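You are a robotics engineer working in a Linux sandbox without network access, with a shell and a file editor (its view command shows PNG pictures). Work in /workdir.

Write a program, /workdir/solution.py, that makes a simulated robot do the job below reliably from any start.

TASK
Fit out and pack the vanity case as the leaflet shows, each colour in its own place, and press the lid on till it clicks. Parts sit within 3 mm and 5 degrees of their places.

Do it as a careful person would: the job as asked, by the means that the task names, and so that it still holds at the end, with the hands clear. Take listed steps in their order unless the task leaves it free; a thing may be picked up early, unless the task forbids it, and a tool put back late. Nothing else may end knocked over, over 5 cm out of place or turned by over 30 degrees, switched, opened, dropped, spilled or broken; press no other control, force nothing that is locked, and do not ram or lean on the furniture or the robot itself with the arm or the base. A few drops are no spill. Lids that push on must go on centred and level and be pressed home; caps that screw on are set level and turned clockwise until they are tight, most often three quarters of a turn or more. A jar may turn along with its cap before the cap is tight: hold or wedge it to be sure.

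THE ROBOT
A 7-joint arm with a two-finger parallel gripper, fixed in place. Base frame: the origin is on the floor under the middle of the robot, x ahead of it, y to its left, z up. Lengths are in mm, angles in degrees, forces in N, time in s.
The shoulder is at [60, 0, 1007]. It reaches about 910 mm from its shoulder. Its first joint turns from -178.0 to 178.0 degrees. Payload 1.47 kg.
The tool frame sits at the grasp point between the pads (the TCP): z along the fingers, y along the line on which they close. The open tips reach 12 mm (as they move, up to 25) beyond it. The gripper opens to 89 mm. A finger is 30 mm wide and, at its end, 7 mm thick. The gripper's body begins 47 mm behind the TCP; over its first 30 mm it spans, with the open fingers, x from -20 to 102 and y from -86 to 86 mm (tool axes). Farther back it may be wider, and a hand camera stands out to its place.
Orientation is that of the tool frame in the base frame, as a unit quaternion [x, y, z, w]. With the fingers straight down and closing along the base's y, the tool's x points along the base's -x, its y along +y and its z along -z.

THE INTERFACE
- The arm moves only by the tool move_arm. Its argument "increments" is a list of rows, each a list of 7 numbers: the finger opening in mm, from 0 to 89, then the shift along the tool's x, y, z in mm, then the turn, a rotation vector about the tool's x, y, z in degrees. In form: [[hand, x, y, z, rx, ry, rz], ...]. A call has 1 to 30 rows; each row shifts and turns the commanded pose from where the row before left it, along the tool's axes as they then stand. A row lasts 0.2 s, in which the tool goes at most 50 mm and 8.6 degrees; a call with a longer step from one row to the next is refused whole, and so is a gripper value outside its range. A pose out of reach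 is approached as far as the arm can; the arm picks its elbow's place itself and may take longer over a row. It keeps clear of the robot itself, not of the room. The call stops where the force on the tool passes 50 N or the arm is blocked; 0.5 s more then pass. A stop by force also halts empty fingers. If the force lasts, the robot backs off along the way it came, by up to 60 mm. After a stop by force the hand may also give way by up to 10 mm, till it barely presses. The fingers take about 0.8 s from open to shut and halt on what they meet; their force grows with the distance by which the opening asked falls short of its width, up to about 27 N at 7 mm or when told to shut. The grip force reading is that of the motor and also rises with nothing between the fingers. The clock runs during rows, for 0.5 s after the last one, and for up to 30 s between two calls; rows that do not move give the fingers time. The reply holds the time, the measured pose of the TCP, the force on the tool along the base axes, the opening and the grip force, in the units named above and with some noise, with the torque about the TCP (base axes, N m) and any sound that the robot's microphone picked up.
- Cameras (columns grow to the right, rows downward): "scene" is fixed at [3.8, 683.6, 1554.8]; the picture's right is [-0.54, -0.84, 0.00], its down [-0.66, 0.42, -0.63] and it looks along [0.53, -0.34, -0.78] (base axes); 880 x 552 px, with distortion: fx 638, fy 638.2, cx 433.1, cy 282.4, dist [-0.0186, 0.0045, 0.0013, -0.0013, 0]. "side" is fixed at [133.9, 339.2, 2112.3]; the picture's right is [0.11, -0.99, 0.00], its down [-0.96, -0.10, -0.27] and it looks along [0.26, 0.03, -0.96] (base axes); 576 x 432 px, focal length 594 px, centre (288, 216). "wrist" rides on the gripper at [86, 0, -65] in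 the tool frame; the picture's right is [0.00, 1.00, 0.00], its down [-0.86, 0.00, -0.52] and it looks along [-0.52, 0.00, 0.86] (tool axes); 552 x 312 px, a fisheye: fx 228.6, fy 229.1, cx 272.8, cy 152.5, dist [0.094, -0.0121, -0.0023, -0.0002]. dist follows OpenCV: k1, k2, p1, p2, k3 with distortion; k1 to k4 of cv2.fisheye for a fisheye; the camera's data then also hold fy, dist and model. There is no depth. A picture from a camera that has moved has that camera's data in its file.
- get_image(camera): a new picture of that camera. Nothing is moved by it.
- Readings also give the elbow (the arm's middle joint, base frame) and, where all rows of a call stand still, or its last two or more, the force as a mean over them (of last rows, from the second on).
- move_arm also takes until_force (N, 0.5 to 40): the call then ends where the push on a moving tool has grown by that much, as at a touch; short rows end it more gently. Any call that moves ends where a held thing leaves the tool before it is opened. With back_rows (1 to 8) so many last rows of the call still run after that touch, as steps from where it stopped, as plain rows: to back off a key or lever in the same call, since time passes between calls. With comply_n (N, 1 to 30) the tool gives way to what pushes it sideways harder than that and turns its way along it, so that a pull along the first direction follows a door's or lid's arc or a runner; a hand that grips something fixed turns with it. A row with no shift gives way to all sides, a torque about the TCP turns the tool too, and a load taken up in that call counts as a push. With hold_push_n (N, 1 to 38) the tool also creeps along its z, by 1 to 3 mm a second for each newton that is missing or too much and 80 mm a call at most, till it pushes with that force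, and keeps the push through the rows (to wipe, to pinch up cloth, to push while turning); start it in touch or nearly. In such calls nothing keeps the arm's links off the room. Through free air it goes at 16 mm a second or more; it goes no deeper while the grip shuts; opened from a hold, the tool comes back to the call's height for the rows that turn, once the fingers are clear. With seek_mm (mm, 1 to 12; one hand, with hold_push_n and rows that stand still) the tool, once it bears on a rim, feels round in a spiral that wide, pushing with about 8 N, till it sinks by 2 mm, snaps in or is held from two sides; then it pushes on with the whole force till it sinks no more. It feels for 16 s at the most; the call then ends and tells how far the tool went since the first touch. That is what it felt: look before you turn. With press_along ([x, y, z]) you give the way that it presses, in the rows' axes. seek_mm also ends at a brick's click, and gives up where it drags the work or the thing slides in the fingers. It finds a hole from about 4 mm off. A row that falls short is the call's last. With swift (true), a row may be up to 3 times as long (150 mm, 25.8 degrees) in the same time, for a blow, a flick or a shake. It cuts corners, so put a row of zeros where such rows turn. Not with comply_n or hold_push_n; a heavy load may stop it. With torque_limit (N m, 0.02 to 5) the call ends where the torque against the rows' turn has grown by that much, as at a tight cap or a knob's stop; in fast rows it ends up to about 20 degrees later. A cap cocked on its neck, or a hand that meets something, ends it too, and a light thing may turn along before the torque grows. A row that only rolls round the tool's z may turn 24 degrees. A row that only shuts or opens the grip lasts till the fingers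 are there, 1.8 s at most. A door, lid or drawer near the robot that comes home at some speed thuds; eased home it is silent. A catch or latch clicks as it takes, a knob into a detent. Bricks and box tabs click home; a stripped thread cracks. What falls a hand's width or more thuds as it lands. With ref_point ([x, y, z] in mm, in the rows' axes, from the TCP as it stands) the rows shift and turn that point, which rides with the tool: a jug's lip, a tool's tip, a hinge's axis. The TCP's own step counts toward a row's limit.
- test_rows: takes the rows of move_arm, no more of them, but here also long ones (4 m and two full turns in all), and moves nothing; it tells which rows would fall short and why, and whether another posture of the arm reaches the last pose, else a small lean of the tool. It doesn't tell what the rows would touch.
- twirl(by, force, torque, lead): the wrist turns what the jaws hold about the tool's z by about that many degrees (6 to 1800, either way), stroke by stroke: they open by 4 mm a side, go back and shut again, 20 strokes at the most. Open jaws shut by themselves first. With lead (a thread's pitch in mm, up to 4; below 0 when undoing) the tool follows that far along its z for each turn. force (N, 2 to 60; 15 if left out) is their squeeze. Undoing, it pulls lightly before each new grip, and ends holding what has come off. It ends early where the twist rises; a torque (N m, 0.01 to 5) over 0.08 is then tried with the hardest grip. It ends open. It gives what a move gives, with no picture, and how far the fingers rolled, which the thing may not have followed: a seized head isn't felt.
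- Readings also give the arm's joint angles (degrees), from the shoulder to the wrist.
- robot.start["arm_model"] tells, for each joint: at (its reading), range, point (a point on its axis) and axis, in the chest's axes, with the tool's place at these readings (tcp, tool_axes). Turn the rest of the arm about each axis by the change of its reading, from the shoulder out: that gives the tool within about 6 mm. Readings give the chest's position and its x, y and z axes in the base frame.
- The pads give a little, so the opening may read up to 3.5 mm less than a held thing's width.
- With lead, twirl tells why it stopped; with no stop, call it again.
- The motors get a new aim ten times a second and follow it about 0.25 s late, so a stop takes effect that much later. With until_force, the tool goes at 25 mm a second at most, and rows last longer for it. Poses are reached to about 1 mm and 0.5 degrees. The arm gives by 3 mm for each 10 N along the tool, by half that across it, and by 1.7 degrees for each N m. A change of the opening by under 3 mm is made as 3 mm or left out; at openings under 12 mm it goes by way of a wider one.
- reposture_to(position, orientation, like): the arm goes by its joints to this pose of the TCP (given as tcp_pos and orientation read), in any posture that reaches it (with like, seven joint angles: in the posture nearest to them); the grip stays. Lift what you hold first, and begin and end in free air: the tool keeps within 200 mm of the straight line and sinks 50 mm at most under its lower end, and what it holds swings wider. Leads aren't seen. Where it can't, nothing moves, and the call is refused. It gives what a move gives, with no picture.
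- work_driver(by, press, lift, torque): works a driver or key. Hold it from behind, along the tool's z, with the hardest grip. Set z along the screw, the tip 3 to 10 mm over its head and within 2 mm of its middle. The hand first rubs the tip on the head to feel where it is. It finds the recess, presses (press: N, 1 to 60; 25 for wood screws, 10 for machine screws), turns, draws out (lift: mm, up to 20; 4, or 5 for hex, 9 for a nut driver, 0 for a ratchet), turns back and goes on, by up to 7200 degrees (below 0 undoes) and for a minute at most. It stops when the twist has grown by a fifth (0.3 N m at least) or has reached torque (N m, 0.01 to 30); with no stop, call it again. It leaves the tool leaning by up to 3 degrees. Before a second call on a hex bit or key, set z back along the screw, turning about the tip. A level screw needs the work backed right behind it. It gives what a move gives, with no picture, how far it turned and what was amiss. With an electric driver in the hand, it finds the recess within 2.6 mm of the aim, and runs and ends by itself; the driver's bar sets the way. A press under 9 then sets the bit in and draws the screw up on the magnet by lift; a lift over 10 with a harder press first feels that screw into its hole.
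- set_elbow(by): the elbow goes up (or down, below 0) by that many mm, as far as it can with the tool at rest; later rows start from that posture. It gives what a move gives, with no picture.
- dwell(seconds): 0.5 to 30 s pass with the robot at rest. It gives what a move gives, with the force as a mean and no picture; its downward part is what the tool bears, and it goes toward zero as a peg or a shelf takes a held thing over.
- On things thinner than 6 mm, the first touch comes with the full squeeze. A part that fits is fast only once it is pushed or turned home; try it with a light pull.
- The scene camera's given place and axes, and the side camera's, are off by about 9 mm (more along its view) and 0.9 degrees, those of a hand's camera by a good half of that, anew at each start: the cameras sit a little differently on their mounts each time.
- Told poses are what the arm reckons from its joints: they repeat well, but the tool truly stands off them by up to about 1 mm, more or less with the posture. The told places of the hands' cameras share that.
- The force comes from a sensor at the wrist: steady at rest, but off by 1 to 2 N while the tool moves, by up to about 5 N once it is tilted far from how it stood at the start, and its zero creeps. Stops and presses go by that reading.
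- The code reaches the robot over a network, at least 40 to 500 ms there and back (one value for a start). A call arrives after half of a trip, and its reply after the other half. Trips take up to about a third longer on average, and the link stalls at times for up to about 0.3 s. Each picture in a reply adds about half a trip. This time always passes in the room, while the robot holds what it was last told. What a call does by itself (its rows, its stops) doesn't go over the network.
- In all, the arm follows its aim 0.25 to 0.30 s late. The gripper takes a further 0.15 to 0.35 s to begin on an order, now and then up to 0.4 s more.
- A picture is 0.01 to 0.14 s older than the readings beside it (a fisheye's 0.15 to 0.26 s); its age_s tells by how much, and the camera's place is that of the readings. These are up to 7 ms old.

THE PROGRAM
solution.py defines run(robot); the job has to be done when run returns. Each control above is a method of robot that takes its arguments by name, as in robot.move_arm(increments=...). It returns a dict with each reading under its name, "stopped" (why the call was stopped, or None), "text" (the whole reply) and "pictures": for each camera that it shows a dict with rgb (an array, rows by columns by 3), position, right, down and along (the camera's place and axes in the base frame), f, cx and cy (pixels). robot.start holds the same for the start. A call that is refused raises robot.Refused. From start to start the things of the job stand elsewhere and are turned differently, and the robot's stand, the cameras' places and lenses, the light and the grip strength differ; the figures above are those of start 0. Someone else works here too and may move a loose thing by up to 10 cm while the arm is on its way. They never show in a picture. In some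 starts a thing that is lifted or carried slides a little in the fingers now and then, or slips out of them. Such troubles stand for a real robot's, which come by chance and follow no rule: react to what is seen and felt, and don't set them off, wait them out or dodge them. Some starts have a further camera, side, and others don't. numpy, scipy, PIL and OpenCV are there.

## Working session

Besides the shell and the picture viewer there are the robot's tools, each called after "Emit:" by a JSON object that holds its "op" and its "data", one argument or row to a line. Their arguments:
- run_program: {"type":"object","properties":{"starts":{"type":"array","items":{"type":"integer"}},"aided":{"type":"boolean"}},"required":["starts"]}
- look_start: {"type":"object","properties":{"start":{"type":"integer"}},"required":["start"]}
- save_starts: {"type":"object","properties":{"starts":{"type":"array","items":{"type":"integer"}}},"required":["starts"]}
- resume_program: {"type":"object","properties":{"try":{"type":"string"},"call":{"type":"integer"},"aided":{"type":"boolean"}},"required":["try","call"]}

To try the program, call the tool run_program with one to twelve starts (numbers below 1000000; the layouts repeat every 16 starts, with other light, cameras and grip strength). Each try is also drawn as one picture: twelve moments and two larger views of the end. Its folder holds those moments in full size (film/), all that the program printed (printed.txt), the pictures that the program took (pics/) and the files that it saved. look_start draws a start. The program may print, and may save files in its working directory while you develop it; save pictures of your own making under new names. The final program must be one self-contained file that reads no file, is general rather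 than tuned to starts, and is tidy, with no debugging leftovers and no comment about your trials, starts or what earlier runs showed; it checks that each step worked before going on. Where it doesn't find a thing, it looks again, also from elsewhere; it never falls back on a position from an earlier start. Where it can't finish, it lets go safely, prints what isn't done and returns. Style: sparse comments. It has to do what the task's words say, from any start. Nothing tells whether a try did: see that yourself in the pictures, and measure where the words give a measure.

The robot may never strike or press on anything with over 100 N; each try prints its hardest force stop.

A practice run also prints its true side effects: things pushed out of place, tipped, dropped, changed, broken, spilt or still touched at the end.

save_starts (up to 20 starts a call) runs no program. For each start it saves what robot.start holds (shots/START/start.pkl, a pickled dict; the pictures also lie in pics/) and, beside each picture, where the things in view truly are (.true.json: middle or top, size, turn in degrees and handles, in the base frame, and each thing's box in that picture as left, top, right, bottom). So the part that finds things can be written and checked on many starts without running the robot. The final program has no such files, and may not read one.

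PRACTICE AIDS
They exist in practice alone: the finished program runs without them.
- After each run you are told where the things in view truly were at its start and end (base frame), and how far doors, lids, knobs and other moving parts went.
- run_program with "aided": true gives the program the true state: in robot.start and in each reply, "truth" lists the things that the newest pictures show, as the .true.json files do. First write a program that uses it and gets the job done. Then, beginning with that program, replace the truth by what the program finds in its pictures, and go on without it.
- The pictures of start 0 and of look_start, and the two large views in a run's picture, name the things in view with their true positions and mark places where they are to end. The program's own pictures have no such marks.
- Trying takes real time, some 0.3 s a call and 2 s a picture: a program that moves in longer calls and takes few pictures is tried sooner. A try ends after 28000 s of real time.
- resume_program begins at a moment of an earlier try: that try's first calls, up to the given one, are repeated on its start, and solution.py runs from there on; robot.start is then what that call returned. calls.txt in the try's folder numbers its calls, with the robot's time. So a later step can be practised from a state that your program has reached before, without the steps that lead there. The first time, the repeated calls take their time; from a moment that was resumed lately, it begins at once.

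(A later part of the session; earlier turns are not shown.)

```bash
cd /workdir; cat dev/t36.py; cat src/b1_models.py
```

```text
"""collects lipstick profiles along the axis, in the true orientation, about the band"""
from lib import *
import re
out=[]
for d in sorted(glob.glob('/workdir/runs/01[3-5]*')+glob.glob('/workdir/runs/021*')+glob.glob('/workdir/runs/02[78]*'))[int(sys.argv[1])::2]:
    run=d.split('/')[-1]; L=None; cache={}
    for line in open(d+'/notes.txt'):
        m=re.match(r' *[\d.]+ p(\d+) +(locate|inspect|recheck) (\w+) lipstick.* err \[(.*)\] yaw (\S+)',line)
        if not m: continue
        L=L or rlog(run); i=int(m[1])
        if i+1>=len(L): continue
        err=np.array(m[4].split(),float)
        if np.linalg.norm(err)>10: continue
        S=rscene(L,i+1); th=named(S,m[3])
        if th.T is None: continue
        ids=range(11) if i==10 else (i,) if m[2]=='recheck' else (i-1,i)
        for k in ids:
            if k not in cache: cache[k]=rview(L,k); cache[k].k_=k
        V=best_views([cache[k] for k in ids],th.centre(),4)
        T=upmost(th,th.T); flipped=abs(float(m[5]))>90
        xs=np.arange(-46,46.01,0.25)
        P=np.array([[(x-3.05,y,19.4) for y in (-6,-3,0,3,6)] for x in xs])
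        W=S.world(th); rec=[]
        for v in V:
            Q=apply(T,P); uv=v.project(Q); mid=Q[:,2]
            vis=(W.cast(v.eye,unit(mid-v.eye))[0]>np.linalg.norm(mid-v.eye,axis=1)-1)&(sample(v.open(),uv,nearest=True).min(1)>0)
            prof=sample(v.tones,uv).mean(1); eye=apply(inv(T),v.eye)
            if flipped: prof,vis,eye=prof[::-1],vis[::-1],eye*[-1,-1,1]
            rec.append(dict(prof=prof,vis=vis,eye=eye))
        out.append(dict(run=run,i=i,what=m[2],name=m[3],flipped=flipped,err=err,views=rec))
pickle.dump(out,open(f'/tmp/lip{sys.argv[1]}.pkl','wb'))


# ---------------------------------------------------------------- the things
# Each has its origin in the middle of its underside. The case's x runs along it, its y to the back.

WORK_HEIGHTS = (700, 820)
BOARD_HEIGHT, RIM = 18.0, 70.0
HOLDERS = {"long": (0, -120, 25), "left": (-78, -160, 35), "right": (78, -160, 35)}
# Log brightness, red against green, and yellow against blue, all against the grey board.
TONES = {paint: np.float32(values) for paint, values in {
    "board": (0, 0, 0), "table": (0.25, 0.04, 0.04), "wood": (-0.45, 0.27, 0.4), "paper": (0.3, 0.06, 0.06),
    "pink": (0, 0.52, 0.11), "cream": (0.25, 0.08, 0.09), "gold": (0, 0.3, 0.8), "glass": (0.09, 0.1, 0.06),
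    "red": (-0.55, 0.9, 0.4), "purple": (-0.6, 0.4, -0.38), "teal": (-0.5, -0.58, -0.24), "green": (-0.1, -0.35, 0.3),
    "blue": (-0.25, -0.35, -0.52), "yellow": (0.1, 0.21, 0.97), "label": (0.2, 0.05, 0.09), "black": (-0.95, 0.02, 0.01),
    "orange": (-0.05, 0.8, 0.87), "silver": (0.35, 0.02, 0.02), "brown": (-0.4, 0.38, 0.28), "dark": (-1.4, 0, 0)}.items()}
LYING = {"bottle": 102.5, "pot": 90.0, "divider": 90.0, "compact": 90.0}
PALE = ("cream", "glass", "label", "silver")


def fingertip(opening):
    return np.sqrt(55 ** 2 - (opening / 2 - 9) ** 2) - 29.9


def hand_solid(opening, whole=True):
    pad, tip = opening / 2, fingertip(opening)
    pieces = []
    for s in (-1, 1):
        pivot = (0, s * (pad + 12.5), tip - 47)
        knuckle = (0, s * (pad + 49 - opening / 8), tip - 68 - opening / 6.5)
        pieces += [box(15, (s * pad, s * (pad + 7)), (tip - 41, tip)),
                   box(8, (s * pad, s * (pad + 13.5)), (tip - 41, tip - 5)),
                   box(15, (s * (pad + 4), s * (pad + 19)), (tip - 54, tip - 41)),
                   along(lambda n: box(8, 8, (0, n + 4)), pivot, knuckle),
                   along(lambda n: box(15, 6, (0, n)), pivot, (0, s * 20, -73))]
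        if whole:
            pieces.append(along(lambda n: box(8, 8, (0, n)), knuckle, (0, s * 40, -88)))
    pieces.append(box(26, 53, (-90, -47)))
    if whole:
        pieces += [box(37, 53, (-160, -90)), drum(50, (-280, -160)), box((-58, -30), 18, (-123, -87)),
                   box((78, 111), 16, (-101, -62)), along(lambda n: box(6, 6, (0, n)), (37, 0, -125), (90, 0, -88))]
    return union(pieces)


def case_solid():
    pieces = [frame(110, 75, 5, (0, 70), "pink"), box(110, 75, (0, 5), "pink", "")]
    for s, t in itertools.product((-1, 1), repeat=2):
        pieces += [box((s * 105, s * 97), (t * 70, t * 62), (5, 62), "pink", ""),
                   box((s * 105, s * 99), (t * 2, t * 5), (5, 44), "pink", "")]
        pieces += [box((t * 35 + r * 2, t * 35 + r * 5), (s * 70, s * 64), (5, 44), "pink", "") for r in (-1, 1)]
    return union(pieces)


def bench_solid():
    """The table, the work board with its stops and holders, and the leaflet, about the case."""
    leaflet = box((-255, 185), 3, (0, 305), "paper").at(pose((0, 185, -BOARD_HEIGHT), rot(X * -28)))
    return union([box((-900, 490), (-262, 450), (-60, -BOARD_HEIGHT), "table"),
                  box(365, (-230, 110), (-BOARD_HEIGHT, 0), "board"), leaflet,
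                  *(box(66, (s * 76, s * 84), (0, 10), "wood") + box((s * 111, s * 119), 45, (0, 10), "wood") for s in (-1, 1)),
                  *(box((x - half, x + half), (y + s * 2, y + s * 8), (0, 10), "wood")
                    for x, y, half in HOLDERS.values() for s in (-1, 1))])


def bottle_solid(paint):
    return union([drum(13.6, (1, 12), paint, "outline"), drum(14.8, (12, 20.5), paint, "outline"),
                  drum(10, (20.5, 27), paint, ""), drum(7.5, (27, 53.5), "gold")])


def pot_solid(paint):
    return union([drum(18.8, (0.6, 6.5), paint, "outline"), drum(19.4, (6.5, 27), "label"), drum(19.5, (27, 47.4), paint)])


def lipstick_solid(paint):
    return union(box(x, 9.6, (0.6, 19.4), p) for x, p in (((-36.3, -5.8), paint), ((-5.8, -0.3), "gold"), ((-0.3, 36.3), paint)))


def compact_solid():
    return union([drum(27.2, (0, 16.5), "brown"), drum(8, (10, 16.7), "gold", "top")])


def tray_solid():
    ring = [box(1.5, 8.3, (4, 10), "cream", "top").at(pose(55.5 * X + 31 * out, rot(Z * bearing(out)))) for out in circle(31, 16)]
    return union([frame(104, 69, 3, (0, 18.3), "cream"), box(103, 68, (0, 4), "cream", ""),
                  box(2, 67, (4, 12), "cream", "top"), box(3.5, 24.5, (12, 34.5), "gold", "outline"), *ring,
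                  *(box((-102, -1), (s * 20.5, s * 23.5), (4, 10), "cream", "top") for s in (-1, 1))])


def lid_solid():
    tube = [((-29, 0, 62), (29, 0, 62))]
    for s in (-1, 1):
        tube += [((s * 27, 0, 62), (s * 38.7, 0, 54)), ((s * 38.7, 0, 56), (s * 38.7, 0, 30))]
    return union([frame(109.8, 74.8, 5.5, (0.5, 30.4), "pink", "all"), frame(104.3, 69.3, 4.5, (27, 30.8), "gold"),
                  box(104, 69, (27, 30), "glass", ""), *(along(lambda n: drum(5.7, (0, n), "gold", "outline"), a, b) for a, b in tube)])


class Thing:
    def __init__(self, name, kind, solid, keys, place):
        self.name, self.kind, self.solid, self.keys, self.place = name, kind, solid, keys, place
        self.corners = solid.creases(5, every=True)[0]
        self.middle = (self.corners.min(0) + self.corners.max(0)) / 2
        self.size = self.corners.max(0) - self.corners.min(0)
        self.round = kind in ("bottle", "pot", "compact")
        self.snug = kind in ("divider", "tray", "compact", "lid")
        self.T = None
        self.done, self.lost = False, True

    def centre(self, T=None):
        return apply(self.T if T is None else T, self.middle)

    def tilt(self):
        return angle_between(self.T[:3, 2], Z)

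    def fallen(self):
        return self.kind in LYING and self.tilt() > 40


def leaflet_steps():
    """The parts in the leaflet's order, each with its place in the case."""
    yield Thing("long divider", "divider", box(104.5, 1.5, (0, 40), "cream"), ["cream"], pose((0, 0, 5)))
    for side, x in (("left", -35), ("right", 35)):
        yield Thing(f"{side} short divider", "divider", box(69.5, 1.5, (0, 40), "cream"), ["cream"], pose((x, 0, 5), rot(Z * 90)))
    for paint, x in (("red", -70), ("purple", 0), ("teal", 70)):
        yield Thing(f"{paint} bottle", "bottle", bottle_solid(paint), [paint], pose((x, 35, 5)))
    for paint, x in (("green", -70), ("blue", 0), ("yellow", 70)):
        yield Thing(f"{paint} pot", "pot", pot_solid(paint), [paint], pose((x, -35, 5)))
    yield Thing("tray", "tray", tray_solid(), ["gold"], pose((0, 0, 62)))
    for paint, keys, y in (("silver", ["gold", "silver"], -44.7), ("orange", ["orange"], 0), ("black", ["gold", "black"], 44.7)):
        yield Thing(f"{paint} lipstick", "lipstick", lipstick_solid(paint), keys, pose((-51.5, y, 66)))
    yield Thing("compact", "compact", compact_solid(), ["gold", "brown"], pose((55.3, 0, 66)))
    yield Thing("lid", "lid", lid_solid(), ["gold"], pose((0, 0, 70)))
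```

```bash
cd /workdir; cat src/f_pack.py
```

```text
# ---------------------------------------------------------------- the job

TOUCHED = "the force on the tool changed"
ATTEMPTS = 16


class Packer:
    def __init__(self, robot):
        self.arm = Arm(robot)
        self.scene = Scene(self.arm)
        self.held = self.grip = self.held_width = self.idle = None
        self.clicked = False
        self.placings, self.halts = collections.Counter(), collections.Counter()

    def work(self):
        scene = self.scene
        scene.find_case()
        scene.take_stock()
        for thing in scene.things:
            for _ in range(3):
                if thing.T is not None and self.precarious(thing):
                    self.attempt(self.secure, thing)
        attempts, audited = collections.Counter(), set()
        while thing := next((thing for thing in scene.things if not thing.done), None):
            if thing.kind in ("tray", "lid") and thing not in audited:
                audited.add(thing)
                self.attempt(self.audit_under, thing)
                continue
            attempts[thing] += 1
            if attempts[thing] > ATTEMPTS:
                raise Trouble(f"the {thing.name} could not be put in its place")
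            self.attempt(self.fit, thing)

    def attempt(self, step, thing):
        try:
            step(thing)
        except Cramped as trouble:
            print(f"{thing.name}: {trouble}")
            thing.lost = True
            if step == self.fit:
                self.attempt(self.make_room, thing)
        except Trouble as trouble:
            print(f"{thing.name}: {trouble}")
            self.recover(thing)

    def audit_under(self, cover):
        things = self.scene.things
        self.scene.audit(things[0 if cover.kind == "tray" else things.index(self.scene.tray) + 1:things.index(cover)])

    def precarious(self, thing):
        return thing.kind in ("lipstick", "compact") and angle_between(upmost(thing, thing.T)[:3, 2], Z) > 10 \
            and apply(inv(self.scene.bench), thing.centre())[1] < -210

    def secure(self, thing):
        """Moves a thing that teeters at the table's edge onto the board."""
        if thing.lost:
            self.scene.find(thing, thing.centre())
        if self.precarious(thing):
            self.move(thing, home=False)

    def make_room(self, thing):
        """Moves a loose thing out of the way of another, or pushes that one into the open."""
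        scene, points = self.scene, apply(thing.T, thing.corners)
        gaps = {other: other.solid.at(other.T).distances(points).min() for other in scene.things
                if other is not thing and other.T is not None and not other.done and self.halts[other] < 3}
        near = sorted((other for other in gaps if gaps[other] < 110), key=lambda other: (other.size[1] < 100, -gaps[other]))

        def without(others):
            return Planner(self.arm, thing, scene.world(thing, *others))

        def blocking(others, works):
            """The fewest of some things that have to go, for a test to pass."""
            if not works(without(others)):
                return []
            for other in list(others):
                fewer = [one for one in others if one is not other]
                others = fewer if works(without(fewer)) else others
            return others

        others = blocking([other for other in near if other.size[1] < 100], lambda planner: planner.least_pick_cost() < NEVER)
        push = not others and without([]).best_push(scene.bench)
        if push:
            self.push(thing, *push)
            return
        others = others or blocking(near, lambda planner: planner.least_pick_cost() < NEVER or planner.best_push(scene.bench))
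        if others:
            self.attempt(self.shift_aside, others[-1])

    def push(self, thing, tool, shift):
        arm = self.arm
        self.scene.travel(tool, opening=0.0)
        arm.go(arm.within_reach(shifted(tool, 45 * Z)), step=20, turn=4)
        arm.go(shifted(tool, 5 * Z), step=5, turn=2, ease=False, until_force=5)
        touched = arm.move(shifted(tool, -1 * Z), step=0.8, ease=False, until_force=2)
        start = arm.T
        arm.move(shifted(arm.aim, shift + 5 * unit(shift)), step=4, ease=False, until_force=8, **({"hold_push_n": 2} if touched else {}))
        note("pushed", bool(touched), start[2, 3] - tool[2, 3], (arm.T[:3, 3] - tool[:3, 3]) @ self.scene.bench[:3, :3], arm.force, arm.reply["stopped"])  #D
        thing.T = shifted(thing.T, unit(shift) * max((arm.T[:3, 3] - start[:3, 3]) @ unit(shift) - 10, 0))
        arm.move(shifted(arm.aim, 2 * Z - 3 * unit(shift)), step=3)
        self.back_off()

    def shift_aside(self, thing):
        self.scene.find(thing, thing.centre())
        self.move(thing, home=False)

    def fit(self, thing):
        scene = self.scene
        if thing.lost:
            scene.find(thing, None if thing.T is None else thing.centre())
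            if self.near_home(thing):
                scene.inspect(thing)
                thing.lost = False
        if not self.in_place(thing) and self.move(thing, home=True):
            self.placings[thing] += 1
            scene.inspect(thing)
        thing.done = self.in_place(thing)
        if thing.done:
            print(f"{thing.name}: in place")

    def in_place(self, thing):
        """The demands ease toward the task's limits as attempts go by."""
        distance, angle = self.scene.misplacement(thing)
        allowed = min(1.7 + 0.3 * self.placings[thing], 2.7) + 0.7 * thing.snug
        if thing.kind == "lid":
            return self.clicked and distance < 8
        return not thing.lost and distance < allowed and angle < 3.5

    def near_home(self, thing):
        x, y, z = (thing.centre() - thing.centre(self.scene.home(thing))) @ self.scene.case.T[:3, :3]
        sideways, turn = (3, 6) if thing.snug else (11, 20)
        return np.hypot(x, y) < sideways and z < 12 and self.scene.misplacement(thing)[1] < turn

    def plan(self, thing, home):
        """A grip, a pick and a put that the arm can follow, and whether the put is the thing's place or only a halt."""
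        arm, scene = self.arm, self.scene
        scene.unwind()
        planner = Planner(arm, thing, scene.world(thing))
        places = functools.cache(lambda kind: kind(scene.case.T if kind == planner.corner_halts else scene.bench))
        lying, goals = thing.fallen(), equivalents(thing, scene.home(thing))
        for _ in range(12):
            plan = None
            if home and self.near_home(thing):
                plan = planner.best_nudge(scene.nearest_home(thing))
            elif home and not (lying and thing.round):
                plan = planner.best(goals, planner.least_put_cost(goals) + 3 + 3 * self.halts[thing])
            direct = plan is not None
            plan = plan or (planner.best_halt(places(planner.halts), goals) if home else planner.best(places(planner.halts)))
            if lying and not plan:
                plan = planner.best(places(planner.lying_halts if thing.round else planner.corner_halts))
            if thing.round and thing.tilt() > 135 and not plan:
                plan = planner.best(places(planner.upturned_halts))
            if plan is None:
                break
            way = []
            for stop in plan[1:]:
                above = scene.overhead(stop.tool)
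                way += [(above, arm.twist(above)), stop.tool, above]
                if not arm.can_follow(way):
                    note("refused", stop is plan[1])  #D
                    planner.refused.append(stop.tool)
                    break
            else:
                return (*plan, direct)
        self.placings[thing] += 1
        self.halts[thing] += 1
        raise Cramped("there is no way to grip it")

    def move(self, thing, home):
        """Takes a thing to its place or to a halt on the board. True if it was put in its place."""
        scene = self.scene
        grip, pick, put, direct = self.plan(thing, home)
        nudge, before, lying = direct and self.near_home(thing), thing.T, thing.fallen()
        scene.travel(pick.tool, opening=pick.opening)
        if not nudge and not self.confirm(thing, pick):
            return False
        self.take(thing, grip, motion_between(thing, before, thing.T) @ pick.tool, 5 if direct else 9)
        if nudge:
            self.lift(0 if thing.snug else 2)
        else:
            self.lift(self.depth(thing))
            self.carry(put, direct)
        self.put_down(put, direct)
        thing.lost = not direct
        self.halts[thing] += not direct and not lying
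        return direct

    def confirm(self, thing, pick):
        """Looks from above the pick. False if the thing or its neighbours have moved, so that the plan is void."""
        scene, before = self.scene, thing.T
        view = scene.picture()
        if scene.recheck(thing, view, STILL_THERE):
            return not [other for other in scene.neighbours_moved(thing.centre(), view, thing) if self.has_moved(other)]
        scene.find(thing, thing.centre())
        if mismatch(thing, thing.T, before) > 3:
            print(f"{thing.name}: it has moved")
            return False
        scene.travel(pick.tool, opening=pick.opening)
        return True

    def has_moved(self, thing):
        before = thing.T
        try:
            self.scene.find(thing, thing.centre())
        except Trouble:
            return False
        note("refound", thing.name, mismatch(thing, before, thing.T))  #D
        return True

    def take(self, thing, grip, tool, leeway):
        arm = self.arm
        passing = entry(thing, grip, tool, arm.opening)
        near = arm.within_reach(shifted(passing, 30 * way_out(tool)), slack=3)
        arm.go(arm.within_reach(shifted(near, 12 * Z), slack=3), step=20, turn=4)
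        arm.go(near, shifted(passing, 4 * grip.grazes * way_out(tool)), step=5, turn=2, ease=False, until_force=6)
        if grip.grazes:
            arm.move(shifted(tool, -5 * way_out(tool)), step=0.8, ease=False, until_force=2)
        elif not np.allclose(passing, tool):
            arm.go(tool, step=2, until_force=6)
        miss, opening = inv(tool) @ arm.T, arm.opening
        self.idle = arm.force, arm.moment
        arm.grip(0)
        note("take", thing.name, arm.width, miss[:3, 3], arm.force, np.array(arm.reply["joint angles"]).round())  #D
        grip.T = grip.T @ pose(miss[:3, 3] * [1, 0, 1], rot(rotvec(miss) * Y))
        self.held, self.grip, self.held_width = thing, grip, arm.width
        if not max(grip.width - 4, 1.2) < arm.width < grip.width + 3 or not self.check_take(leeway):
            self.held = None
            arm.grip(opening)
            raise Trouble("the fingers did not close on it as planned")

    def fit_in_hand(self, view, motions, give, axes):
        """Fits the held thing from several starts. The first one counts unless another does clearly better."""
        thing, world = self.held, self.scene.world(self.held)
        pinch, expected = apply(self.arm.T, self.grip.pinch), self.arm.T @ inv(self.grip.T)
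        fits = []
        for shift, turn in motions:
            fit = Fit(thing, shifted(turned(expected, turn, pinch), shift), [view], world, give, axes, about=pinch)
            fit.merit = fit.quality + appearance(thing).score(fit.T, [view]) / 2
            fit.slip = apply(fit.T @ inv(expected), pinch) - pinch, rotvec(fit.T @ inv(expected))
            fits.append(fit)
        best = max([fits[0]] + [fit for fit in fits if fit.merit > fits[0].merit + 0.15], key=lambda fit: fit.merit)
        note("in hand", fits[0].merit, best.merit, best.quality, best.count, best.slip[0] @ axes, best.slip[1] @ axes, self.arm.width,  #D
             truth_error(self.scene, thing, best.T))  #D
        return best

    def check_take(self, leeway):
        """Measures where the fingers have closed on the thing. False if it was moved at the last moment."""
        if self.held.kind == "divider":
            return True
        closing, up = self.arm.T[:3, 1], way_out(self.arm.T)
        across = np.cross(closing, up)
        fit = self.fit_in_hand(self.scene.picture(), [(step * across, 0 * Z) for step in (0, -7, 7, -14, 14, -22, 22)],
                               (0.8, 0.1, 0.3, 0.1, 0.3, 0.1), np.column_stack([across, closing, up]))
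        if fit.merit < GONE or np.linalg.norm(fit.slip[0]) > leeway:
            return False
        if fit.quality > 0.35:
            self.grip.T = inv(fit.T) @ self.arm.T
        return True

    def check_hold(self, view):
        """Measures how the thing sits in the fingers, in case it has slid or swung on the way."""
        arm, thing = self.arm, self.held
        if not self.holding():
            raise Trouble("it slipped out of the fingers")
        if thing.kind != "divider":
            motions = [(-drop * way_out(arm.T), swung * arm.T[:3, 1]) for drop in (0, 6, 12, 18) for swung in (0, -10, 10)]
            fit = self.fit_in_hand(view, motions, (1.0, 0.15, 2.5, 2.0 if thing.kind == "lid" else 0.3, 3.0, 0.2), arm.T[:3, :3])
            shift, swung = np.linalg.norm(fit.slip, axis=1)
            if fit.quality > 0.35 and (thing.kind in ("tray", "lid") or shift > 2.5 or swung > 4):
                self.grip.T = inv(fit.T) @ arm.T

    def depth(self, thing):
        """How far a thing has to rise straight before it may swing."""
        x, y, z = apply(inv(self.scene.case.T), thing.T[:3, 3])
        return max(RIM + 5 - z, 22) if abs(x) < 110 and abs(y) < 75 else 22

    def lift(self, height):
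        if height:
            self.arm.go(self.holding_at(self.arm.aim @ inv(self.grip.T), height), step=6, turn=2)

    def carry(self, put, home):
        """Brings the held thing over the put, with a look at it and at the case on the way."""
        scene, thing = self.scene, self.held
        goal = inv(scene.case.T) @ put.T
        aside = -50 * scene.case.T[:3, 1] * (home and thing.kind in ("tray", "lid"))
        scene.travel(shifted(put.tool, aside), (thing, apply(inv(self.grip.T), thing.corners)))
        view = scene.picture()
        self.check_hold(view)
        thing.T = self.arm.T @ inv(self.grip.T)
        if home:
            scene.refit_case([view], play=0.5)
            put.T = scene.case.T @ goal
        scene.travel(put.T @ self.grip.T, (thing, apply(inv(self.grip.T), thing.corners)))
        self.idle = self.arm.force, self.arm.moment

    def put_down(self, put, home):
        arm, thing = self.arm, self.held
        if not home:
            self.set_down(put.T)
        elif thing.kind == "divider":
            self.slot_in(put.T)
        elif thing.kind == "lid":
            arm.heard = ""
            self.nest(put.T)
            self.press_home()
        elif thing.snug:
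            self.nest(put.T)
        else:
            self.set_down(put.T)
        if np.linalg.norm(arm.force - self.idle[0]) > 7:
            arm.bear(2, *self.idle)  # Let go under load, the arm would spring and jolt the case.
        high = self.height_over(put.T) > 3
        arm.grip(put.opening)
        if high and self.grip.width == 3 and not home:
            self.feel(put.T, 0, 2, 4)
            arm.grip(0)
            arm.grip(put.opening)
        self.held, thing.T = None, put.T
        self.back_off()
        self.clicked |= home and thing.kind == "lid" and "snap" in arm.heard

    def back_off(self):
        arm = self.arm
        arm.move(arm.within_reach(shifted(arm.aim, 32 * way_out(arm.T)), slack=2), step=8, turn=2)

    def holding_at(self, T, rise=0.0):
        """The tool's pose that holds the thing some way above T."""
        T = shifted(T, rise * self.scene.case.T[:3, 2])
        return self.arm.within_reach(T @ self.grip.T, about=T[:3, 3], slack=2)

    def height_over(self, T):
        return (self.arm.T @ inv(self.grip.T))[2, 3] - T[2, 3]

    def feel(self, T, rise, step, force):
        """Lowers the thing to some way above T. True if it touched first."""
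        stopped = self.arm.move(self.holding_at(T, rise), step=step, turn=2, ease=False, until_force=force)
        note("feel", rise, bool(stopped), self.height_over(T), self.arm.force @ self.scene.bench[:3, :3], self.arm.moment @ self.scene.bench[:3, :3])  #D
        if stopped and TOUCHED not in stopped:
            raise Trouble(f"the arm stopped: {stopped}")
        return bool(stopped)

    def eased(self, T):
        """T, shifted so that the held thing bears less on what it touches sideways."""
        push = (self.arm.force - self.idle[0]) * [1, 1, 0]
        return shifted(T, unit(push) * min(0.2 * np.linalg.norm(push), 2) * (np.linalg.norm(push) > 1.8))

    def set_down(self, T):
        self.held.T = T
        self.arm.go(self.holding_at(T, min(self.depth(self.held) + 10, self.height_over(T))), step=15, turn=4)
        if self.height_over(T) < 6 or not self.feel(T, 4, 4, 4):
            self.feel(T, -1, 0.8, 3)
        elif self.height_over(T) > 30:
            raise Trouble("it met something on its way down")

    def slot_in(self, T):
        """Passes a divider through the rim askew, where it has room at both ends, then squares it over its grooves."""
        arm, rim = self.arm, RIM - self.held.place[2, 3]
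        askew = -16 * np.sign(arm.present_twist()) * Z
        if self.height_over(T) > rim:
            self.sound_ends(T, rim)
            arm.go(self.holding_at(turned(T, askew, T[:3, 3]), rim + 8), turn=4)
            if self.feel(turned(T, askew, T[:3, 3]), rim - 8, 3, 5):
                raise Trouble("it met the rim")
            arm.go(self.holding_at(T, rim - 8), turn=2.5)
        for _ in range(4):
            T = self.eased(T)
            if self.height_over(T) < 6 or not self.feel(T, 4, 3, 8):
                self.feel(self.eased(T), -0.5, 1, 5)
                return
        if self.height_over(T) > 25:
            T = self.eased(T)
            arm.go(self.holding_at(T, rim - 8), step=3)
            arm.go(self.holding_at(turned(T, askew, T[:3, 3]), rim - 8), turn=2.5)
            raise Trouble("it missed its grooves")

    def sound_ends(self, T, rim):
        """The camera sees a held divider edge on, so each end is brought close over the rim to feel if it hangs low."""
        for end in (-1, 1):
            over = shifted(T, 10 * end * T[:3, 0])
            self.arm.go(self.holding_at(over, rim + 25), step=15)
            if self.feel(over, rim + 3, 2.5, 3) or np.linalg.norm(self.arm.moment - self.idle[1]) > 0.2:
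                raise Trouble("it has slid in the fingers")

    def nest(self, T):
        """Lowers a thing into or over a close fit, feeling round for the way in where it lands on an edge."""
        arm, entered = self.arm, 5.5 if self.held.kind == "lid" else 3
        for x, y in ((0, 0), (0, 1.2), (0, -1.2), (1.2, 0), (-1.2, 0)):
            aim = shifted(T, self.scene.case.T[:3, :3] @ (x, y, 0))
            arm.go(self.holding_at(aim, min(14, self.height_over(T) + 6 * bool(x or y))), step=10, turn=3)
            for _ in range(2):
                if not self.feel(aim, -1, 1, 5) or self.height_over(T) < entered:
                    return
                aim = self.eased(aim)
            arm.seek(8, 3)
            note("sought", self.height_over(T), (inv(T) @ arm.T @ inv(self.grip.T))[:3, 3])  #D
            if self.height_over(T) < entered:
                return
        raise Trouble("it would not go in")

    def press_home(self):
        """Bears straight down on the lid, a little harder each time."""
        for push in range(10, 41, 5):
            self.arm.bear(push, *self.idle)
            if "snap" in self.arm.heard:
                break

    def recover(self, thing):
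        """Frees the hand after a failed step and marks the thing to be looked for."""
        arm = self.arm
        arm.wait()
        thing.lost = True
        if self.holding():
            try:
                self.put_aside()
                return
            except Trouble as trouble:
                print(f"{thing.name}: {trouble}")
        self.let_go()
        self.back_off()

    def holding(self):
        return self.held is not None and self.arm.width > 0.6 * self.held_width

    def let_go(self):
        """Opens the fingers, once what they hold has been lowered onto whatever is under it."""
        arm = self.arm
        if self.holding():
            lowest = apply(arm.T @ inv(self.grip.T), self.held.corners)[:, 2].min()
            table = self.scene.bench[2, 3] - BOARD_HEIGHT
            arm.move(arm.within_reach(shifted(arm.aim, (table - lowest) * Z)), step=3, turn=2, ease=False, until_force=3)
        if self.held:
            self.held.T, self.held = arm.T @ inv(self.grip.T), None
            arm.grip(max(arm.width + 8, 14))

    def put_aside(self):
        arm, scene, thing, grip = self.arm, self.scene, self.held, self.grip
        thing.T = arm.T @ inv(grip.T)
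        self.lift(self.depth(thing))
        planner = Planner(arm, thing, scene.world(thing))
        put = planner.best_stop(grip, planner.stops(grip, planner.halts(scene.bench)), False)
        if put is None:
            raise Trouble("there is no room to set it down")
        self.carry(put, False)
        self.put_down(put, False)

    def withdraw(self):
        arm = self.arm
        self.let_go()
        above = self.scene.overhead(arm.T)
        arm.move(above, step=20)
        arm.move(arm.within_reach(shifted(above, 60 * Z - 80 * unit((above[:3, 3] - arm.shoulder) * [1, 1, 0]))))


def run(robot):
    packer = Packer(robot)
    try:
        packer.work()
    except Trouble as trouble:
        print(f"Stopped: {trouble}")
    except Exception:  #D
        import traceback; print(traceback.format_exc())  #D
    with contextlib.suppress(Trouble):
        packer.withdraw()
    left = [thing.name for thing in packer.scene.things if not thing.done]
    print(f"Not done: {', '.join(left)}" if left else "The case is packed and its lid has clicked home.")
    dump(packer)  #D
```

```bash
cd /workdir; cat src/d_plan.py
```

```text
# ---------------------------------------------------------------- choosing grips

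NEVER = float("inf")


class Grip:
    """The tool's pose on a thing, which it pinches at a point that lies depth behind the fingertips.
    On a thin thing the tips graze what it lies on."""

    def __init__(self, at, depth, width, heading, pitch=0.0, roll=0.0, cost=0.0, grazes=False):
        R = downward(heading, 0, roll) @ rot(Y * pitch)
        self.T = pose(at + (depth - fingertip(width)) * R[:, 2], R)
        self.pinch, self.width, self.cost, self.grazes = (fingertip(width) - depth) * Z, width, cost, grazes


def both_ways(*values):
    return sorted({s * value for value in values for s in (-1, 1)})


def end_grips(length, depth):
    """Grips on the two ends of a round thing that lies."""
    return [Grip((0, 0, length / 2), depth, length, heading, 0, roll, cost=3) for heading in (0, 180) for roll in (-90, 90)]


def side_grips(z, width, over):
    """Grips from above on a round thing that lies, turned over by some angle."""
    return [Grip((0, 0, z), depth - abs(lean) / 6, width, 0, side * (over + lean), cost=cost)
            for depth, cost in ((5, 1), (1, 2.5)) for lean in both_ways(0, 12, 24, 36) for side in (-1, 1)]


def edge_grips(thing):
    """Grips across a fallen divider, which reach just past its lower edge. If it lies much askew in them,
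    the squeeze stands it up, which is harmless only while its top edge is the higher one."""
    end, tipped = thing.size[0] / 2 - 5, np.degrees(np.arctan2(-thing.T[2, 2], abs(thing.T[2, 1])))
    grips = []
    askews = (np.clip(tipped, -32, 17), 0) if abs(tipped) > 8 else (tipped,)
    for askew, x, pitch, side in itertools.product(askews, np.linspace(-end, end, 13), both_ways(0, 8, 16), (-1, 1)):
        depth = max(1.5, 20 * np.sin(np.radians(abs(askew)))) - 15 * np.sin(np.radians(abs(pitch)))
        if abs(x - 15 * np.sign(pitch)) <= end:
            grips.append(Grip((x, 0, 20), depth, 40, 0, pitch, side * (90 + askew), abs(x) / 30 + abs(pitch) / 5, grazes=True))
    return grips


def grips_for(thing):
    leans, slants, steep = both_ways(0, 6, 12, 18, 25), both_ways(32, 40), both_ways(35, 45, 55, 90)
    if thing.kind == "divider":
        faces = [Grip((x, 0, z), depth, 3, 0, pitch, cost=cost + abs(x) / 40 + (x / 60) ** 4)
                 for z, depth, cost in ((28, 12, 0), (35, 12, 1), (35, 5, 2.4))
                 for x in both_ways(0, 22, 44, 62, 80) if abs(x) < thing.size[0] / 2 - 22 for pitch in leans]
        return [grip for grip in faces if grip.pinch[2] < 18] + edge_grips(thing) if thing.fallen() else faces
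    if thing.kind == "bottle":
        return ([Grip((0, 0, 42), 9, 16, 0, pitch) for pitch in leans + steep]
                + [Grip((0, 0, 15), depth, 32, 0, pitch, cost=cost) for depth, cost in ((2, 1), (-1, 2)) for pitch in both_ways(45, 52, 59)]
                + (side_grips(15, 32, 102) + side_grips(38, 16, 102) + end_grips(54, 2) if thing.fallen() else []))
    if thing.kind == "pot":
        return ([Grip((0, 0, z), depth, 40, 0, pitch, cost=cost)
                 for z, depth, cost in ((33, 9, 0), (39, 9, 0.4), (43, 6, 1.5), (45, 3, 5)) for pitch in leans]
                + [Grip((0, 0, 34), 8, 40, 0, pitch) for pitch in steep]
                + [Grip((0, 0, 16), 6, 40, 0, pitch, cost=1) for pitch in both_ways(125, 135, 145)]
                + (side_grips(24, 40, 90) + end_grips(48, 6) if thing.fallen() else []))
    if thing.kind == "compact":
        return [grip for z, cost in ((10, 0), (12, 1), (14.5, 2.5)) for pitch in leans + slants
                for grip in (Grip((0, 0, z), 4, 56, 0, pitch, cost=cost), Grip((0, 0, 16.5 - z), 4, 56, 0, 180 + pitch, cost=cost))]
    if thing.kind == "lipstick":
        return [Grip((0, 0, z), 4, width, heading + flip, pitch, cost=cost + extra)
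                for z, cost in ((8, 0), (12, 0.3), (15, 2), (17.5, 4)) for width, heading, extra in ((20, 0, 0), (74, 90, 1.5))
                for flip in (0, 180) for pitch in leans]
    if thing.kind == "tray":
        return [Grip((0, 0, 26), 8, 8, heading, pitch) for heading in (-90, 90) for pitch in leans + slants]
    return [Grip((0, 0, 62), 9, 12, 0, pitch, roll) for pitch in leans + slants for roll in leans + slants]


def equivalents(thing, T):
    """Poses that serve as well as T, each with a cost. A lipstick may be taken or left tipped on an edge."""
    if thing.kind == "lipstick":
        return [(T @ turned(pose(abs(tip) / 6.5 * Z), tip * X, 14 * Z), (tip / 4.5) ** 2) for tip in both_ways(0, 6, 12)]
    spins = range(0, 360, 15) if thing.round else (0,) if thing.kind == "tray" else (0, 180)
    return [(T @ pose(R=rot(Z * spin)), 0.0) for spin in spins]


def upmost(thing, T):
    """The same pose of a symmetric thing, with its axes turned as nearly upward as they go."""
    if thing.round:
        return T @ pose(R=rot(Z * bearing(T[2]))) if angle_between(T[:3, 2], Z) > 8 else T
    if thing.kind == "lipstick":
        return max((T @ turned(np.eye(4), a * X, thing.middle) for a in (0, 90, 180, 270)), key=lambda A: A[2, 2])
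    return T


def raised(thing):
    """A fallen divider's pose once a finger under its top edge has tipped it up a little."""
    T = thing.T
    lack, side = 30 - np.degrees(np.arctan2(T[2, 2], abs(T[2, 1]))), np.sign(T[2, 1])
    return T @ turned(np.eye(4), -side * lack * X, -1.5 * side * Y) if thing.kind == "divider" and lack > 0 else T


def entry(thing, grip, tool, opening):
    """Where the open fingers pass a thing: lower than the pick if one of them has to get under a fallen divider."""
    drop = (apply(thing.T, 40 * Z) - apply(raised(thing), 40 * Z)) * (grip.width == 3)
    up = tool[:3, 1] * np.sign(tool[2, 1])
    return shifted(tool, drop + up * min(-drop @ up, opening / 2 - 4.5))


def motion_between(thing, A, B):
    """The motion that takes a thing from one pose to another, without a round thing's spin."""
    if not thing.round:
        return B @ inv(A)
    return shifted(turned(np.eye(4), swing(A[:3, 2], B[:3, 2]), thing.centre(A)), thing.centre(B) - thing.centre(A))


@functools.cache
def hand_points(opening):
    """Points on each finger and on the rest of the hand, with the margin that each group needs."""
    hand = hand_solid(opening)
    finger = (np.abs(hand.middle[:, 0]) < 1) & (hand.middle[:, 2] > -15)
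    groups = [(hand[finger & (s * hand.middle[:, 1] > 0)], 3, 0.5) for s in (-1, 1)] + [(hand[~finger], 10, 4.0)]
    found = []
    for solid, spacing, margin in groups:
        P = np.vstack([solid.skin(spacing)[0], solid.creases(spacing)[0]])
        found.append((P[solid.distances(P).min(1) > -0.1], margin))
    return found


def clearance(T, opening, world):
    gap = 10.0
    for points, margin in hand_points(opening):
        points = apply(T, points)
        near = world.near(points, gap + margin)
        if len(near):
            gap = min(gap, near.distances(points).min() - margin)
    return gap


def way_out(T):
    """The way up along which the pads slide past a thing."""
    return unit(Z - T[2, 1] * T[:3, 1])


class Stop:
    """One end of a move: where the thing is, the tool on it, and how wide the fingers open there."""

    def __init__(self, T, grip, cost):
        self.T, self.tool, self.cost, self.opening = T, T @ grip.T, cost, None


class Planner:
    def __init__(self, arm, thing, world):
        self.arm, self.thing, self.world = arm, thing, world
        self.refused = []

    def strain(self, T):
        """What a pose of the tool costs the arm."""
        slack, lean = self.arm.slack(T), angle_between(T[:3, 2], -Z)
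        if slack < 4 or lean > 62 or abs(T[2, 1]) > 0.88:
            return NEVER
        twist = abs(self.arm.twist(T))
        if twist > 140 or any(np.linalg.norm(T[:3, 3] - A[:3, 3]) < 20 and np.linalg.norm(rotvec(T @ inv(A))) < 20 for A in self.refused):
            return NEVER
        wrist = np.linalg.norm((T[:3, 3] - WRIST_TO_TCP * T[:3, 2] - self.arm.shoulder)[:2])
        return (max(25 - slack, 0) / 12) ** 2 + (max(twist - 80, 0) / 45) ** 2 + (lean / 25) ** 2 + (max(320 - wrist, 0) / 50) ** 2

    def crowding(self, T, grip, picking):
        """What the nearness of other things costs, and the opening that does best."""
        width = grip.width
        if grip.grazes:
            if picking and clearance(shifted(T, 2.2 * way_out(T)), width + 3, self.world) < 0.6:
                return NEVER, None
            T = shifted(T, 5 * way_out(T))
        if not picking and self.thing.kind in ("lipstick", "compact"):
            T = shifted(T, 4.5 * Z)  # The fingers may come to rest on the tray a moment before the thing does.
        closed = clearance(T, width, self.world)
        world = self.world + self.thing.solid.at(self.thing.T) if picking else self.world
        steps = (0,) if abs(T[2, 1]) < 0.05 and not picking else (0, 15, 30)
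        best = NEVER, None
        for extra, cost in ((18, 0), (28, 0.1), (12, 0.1), (7, 0.3), (4, 3))[2 * grip.grazes:] if picking else ((9, 0), (4, 0.4)):
            if closed < 0.6 or cost + max(6 / closed - 1, 0) >= best[0]:
                break
            opening = int(np.clip(width + extra, 14, 89))
            passing = entry(self.thing, grip, T, opening) if picking else T
            gap = min(closed, *(clearance(shifted(passing, step * way_out(T)), opening, world) for step in steps))
            if gap >= 0.6:
                best = min(best, (cost + max(6 / gap - 1, 0), opening), key=lambda option: option[0])
        return best

    def stops(self, grip, poses):
        found = [Stop(T, grip, cost + self.strain(T @ grip.T)) for T, cost in poses]
        return sorted((stop for stop in found if stop.cost < NEVER), key=lambda stop: stop.cost)

    def best_stop(self, grip, stops, picking, limit=NEVER):
        best = None
        for stop in stops:
            if stop.cost >= limit:
                break
            cost, stop.opening = self.crowding(stop.tool, grip, picking)
            stop.cost += cost
            if stop.cost < limit:
                best, limit = stop, stop.cost
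        return best

    def picks(self, grip):
        thing = self.thing
        return self.stops(grip, equivalents(thing, raised(thing) if grip.width == 3 else upmost(thing, thing.T)))

    def least_pick_cost(self, scooping=False):
        least = NEVER
        for grip in grips_for(self.thing):
            pick = not (scooping and grip.grazes) and self.best_stop(grip, self.picks(grip), True, least - grip.cost)
            least = grip.cost + pick.cost if pick else least
        return least

    def least_put_cost(self, goals):
        """What the best grip and put would cost if the thing could be picked up in any way."""
        least = NEVER
        for grip in grips_for(self.thing):
            put = self.best_stop(grip, self.stops(grip, goals), False, least - grip.cost)
            least = grip.cost + put.cost if put else least
        return least

    def best(self, goals, put_limit=NEVER):
        """The cheapest grip with its pick and its put, for a move to one of the goals (poses with costs)."""
        thing, options, best, limit = self.thing, [], None, NEVER
        for grip in grips_for(thing):
            picks = self.picks(grip)
            puts = self.stops(grip, goals) if picks else []
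            if puts:
                options.append((grip.cost + picks[0].cost + puts[0].cost, grip, picks, puts))
        for least, grip, picks, puts in sorted(options, key=lambda option: option[0]):
            if least >= limit:
                break
            pick = self.best_stop(grip, picks, True, limit - grip.cost - puts[0].cost)
            put = pick and self.best_stop(grip, puts, False, min(limit - pick.cost, put_limit) - grip.cost)
            if put:
                best, limit = (grip, pick, put), grip.cost + pick.cost + put.cost
        note("plan", limit, best and (best[0].cost, best[1].cost, best[2].cost, best[1].opening, best[2].opening))  #D
        return best

    def best_halt(self, places, goals):
        """The like for a move to one of some places, if possible one from which a goal can be reached."""
        first = plan = self.best(places)
        for _ in range(12):
            if not plan or self.supposing(plan[2].T).best(goals):
                break
            places = [(T, cost) for T, cost in places if mismatch(self.thing, T, plan[2].T) > 5]
            plan = self.best(places)
        return plan or first

    def best_nudge(self, goal):
        """The like for a move so short that the hand keeps its hold and its heading."""
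        best, limit = None, NEVER
        source = upmost(self.thing, self.thing.T)
        motion = motion_between(self.thing, source, goal)
        for grip in grips_for(self.thing):
            pick = self.best_stop(grip, self.stops(grip, equivalents(self.thing, source)), True, limit - grip.cost)
            put = pick and self.best_stop(grip, self.stops(grip, [(motion @ pick.T, 0)]), False)
            if put:
                best, limit = (grip, pick, put), grip.cost + pick.cost
        note("nudge", limit)  #D
        return best

    def halts(self, bench):
        """Poses with costs in which the thing could be set down on the board."""
        kind = self.thing.kind
        return self.free_places(bench, [(rot(Z * heading), abs(wrap(heading) if kind != "lid" else wrap(2 * heading) / 2) / 60)
                                        for heading in ((0,) if self.thing.round else range(0, 360, 45))])

    def lying_halts(self, bench):
        """The like for a round thing that is to stay on its side, in places where it can be stood up from."""
        thing = self.thing
        ways = [(rot(Z * heading) @ rot(Y * LYING[thing.kind]), 0) for heading in range(0, 360, 45)]
        upright, found = self.halts(bench), []
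        for T, cost in sorted(self.free_places(bench, ways, spun=False), key=lambda place: place[1]):
            plan = len(found) < 8 and mismatch(thing, T, thing.T) > 40 and self.supposing(T).best(upright)
            if plan:
                found.append((T, cost + sum(step.cost for step in plan)))
        return [(T, cost) for place, cost in found for T, _ in equivalents(thing, place)]

    def upturned_halts(self, bench):
        return self.free_places(bench, [(rot(X * 180), 0)])

    def corner_halts(self, case):
        """The like for a fallen divider: flat on a corner of the case, where a finger gets under its top edge."""
        found = []
        for x, y, heading in itertools.product((-96, 96), (-61, 61), range(-180, 1, 45)):
            T = case @ pose((x, y, RIM + 1.5), rot(Z * heading)) @ pose(-20 * X, np.column_stack([Y, Z, X]))
            found.append((self.supposing(T).least_pick_cost(scooping=True), T))
        return [(shifted(A @ turned(pose(), tip * X, 20 * Z), abs(tip) / 3 * Z), cost + abs(tip) / 2)
                for cost, T in found
                for A, _ in equivalents(self.thing, T) for tip in both_ways(0, 7)]

    def supposing(self, T):
        """A planner for the time when the thing lies at T."""
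        later = copy.copy(self.thing)
        later.T = T
        return Planner(self.arm, later, self.world)

    def obstacles(self):
        return self.world[~np.isin(self.world.paint, ("board", "table"))]

    def best_push(self, bench):
        """A pose for the shut fingers behind the thing, and a shift that brings it where it can be gripped."""
        thing, obstacles = self.thing, self.obstacles()
        points = apply(thing.T, thing.corners)
        if thing.round:
            headings = [(bearing(thing.T[:3, 2]) + turn, 5 * (thing.fallen() and turn % 180 > 0)) for turn in range(0, 360, 20)]
        else:
            headings = [(bearing(thing.T[:3, 0]) + turn, 5 * (turn % 90 > 0)) for turn in range(0, 360, 30)]
        touching = min(obstacles.distances(points + 2 * Z).min(), 0) - 0.5
        best, limit = None, NEVER
        for length, (heading, wayward) in itertools.product((15, 30, 45, 60, 80, 110, 150), headings):
            shift = length * rot(Z * heading) @ X
            x, y, _ = apply(inv(bench), thing.centre() + shift)
            if length / 12 + wayward > limit or y < -215 or abs(x) > 345 or any(
                    obstacles.distances(points + 2 * Z + share * shift).min() < touching for share in spread(0, 1.1, 5 / length)):
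                continue
            tool = self.pusher(points, shift)
            if tool is not None:
                cost = length / 12 + wayward + max(self.supposing(shifted(thing.T, share * shift)).least_pick_cost() for share in (0.85, 1))
                if cost < limit:
                    best, limit = (tool, shift + 5 * unit(shift)), cost
        note("push", limit, best and best[1] @ bench[:3, :3])  #D
        return best

    def pusher(self, points, shift):
        """The lowest pose from which the flat of the shut fingers can push some points along."""
        ahead = unit(shift)
        rear = points[points @ ahead < (points @ ahead).min() + 4]
        low, high = rear[:, 2].min(), rear[:, 2].max()
        behind = rear.mean(0) + ((rear @ ahead).min() - rear.mean(0) @ ahead - 17) * ahead
        for level, aside, flip in itertools.product((low - 5, low, low + 6, low + 13), (0, -5, 5, -10, 10), (-90, 90)):
            tip = np.append(behind[:2], level) + aside * np.cross(Z, ahead)
            upright = pose(tip + fingertip(0) * Z, downward(bearing(ahead) + flip))
            R = min((self.arm.within_reach(shifted(upright, s), tip + s, 12) for s in (0 * shift, shift)), key=lambda T: -T[2, 2])[:3, :3]
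            tool = pose(tip - fingertip(0) * R[:, 2] + np.abs(R[2, :2]) @ (15, 7) * Z, R)
            if level < high - 2.5 and self.strain(tool) < 7 and clearance(tool, 0, self.thing.solid.at(self.thing.T)) > 2 and all(
                    clearance(shifted(tool, share * (shift + 10 * ahead) + 2.2 * Z), 0, self.world) > 0.6 for share in np.linspace(0, 1, 8)):
                return tool
        return None

    def free_places(self, bench, ways, spun=True):
        thing, goals, obstacles = self.thing, [], self.obstacles().at(inv(bench))
        taken = np.vstack([obstacles.skin(25)[0], obstacles.creases(10, every=True)[0]])
        taken = np.float32(taken[(taken[:, 2] > 0) & (taken[:, 2] < 80)])
        grid = np.array(list(itertools.product(range(-340, 341, 20), range(-200, 91, 20), [0])))
        remote = np.linalg.norm(apply(bench, grid) - thing.centre(), axis=1) / 400 \
            + np.maximum(np.linalg.norm(apply(bench, grid) - self.arm.shoulder, axis=1) - 680, 0) / 40
        for R, cost in ways:
            outline = thing.corners @ R.T
            lift = -outline[:, 2].min() * Z * (R[2, 2] < 0.5)
            low, high = grid + outline.min(0), grid + outline.max(0)
            inside = np.min([365 + low[:, 0], 365 - high[:, 0], 230 + low[:, 1], 110 - high[:, 1]], axis=0)
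            local = taken @ R - thing.middle
            room = np.array([np.linalg.norm(np.maximum(np.abs(local - (p + lift) @ R) - thing.size / 2, 0), axis=1).min()
                             if edge > 3 else 0 for p, edge in zip(grid, inside)])
            costs = np.where(room > 8, np.maximum(60 - room, 0) / 15 + np.maximum(40 - inside, 0) / 20 + remote, NEVER)
            for _ in range(6 if len(ways) == 1 else 2):
                k = costs.argmin()
                if costs[k] < NEVER:
                    place = bench @ pose(grid[k] + lift, R)
                    goals += [(T, cost + costs[k]) for T, extra in (equivalents(thing, place) if spun else [(place, 0)]) if not extra]
                costs[np.linalg.norm(grid - grid[k], axis=1) < 70] = NEVER
        return goals
```

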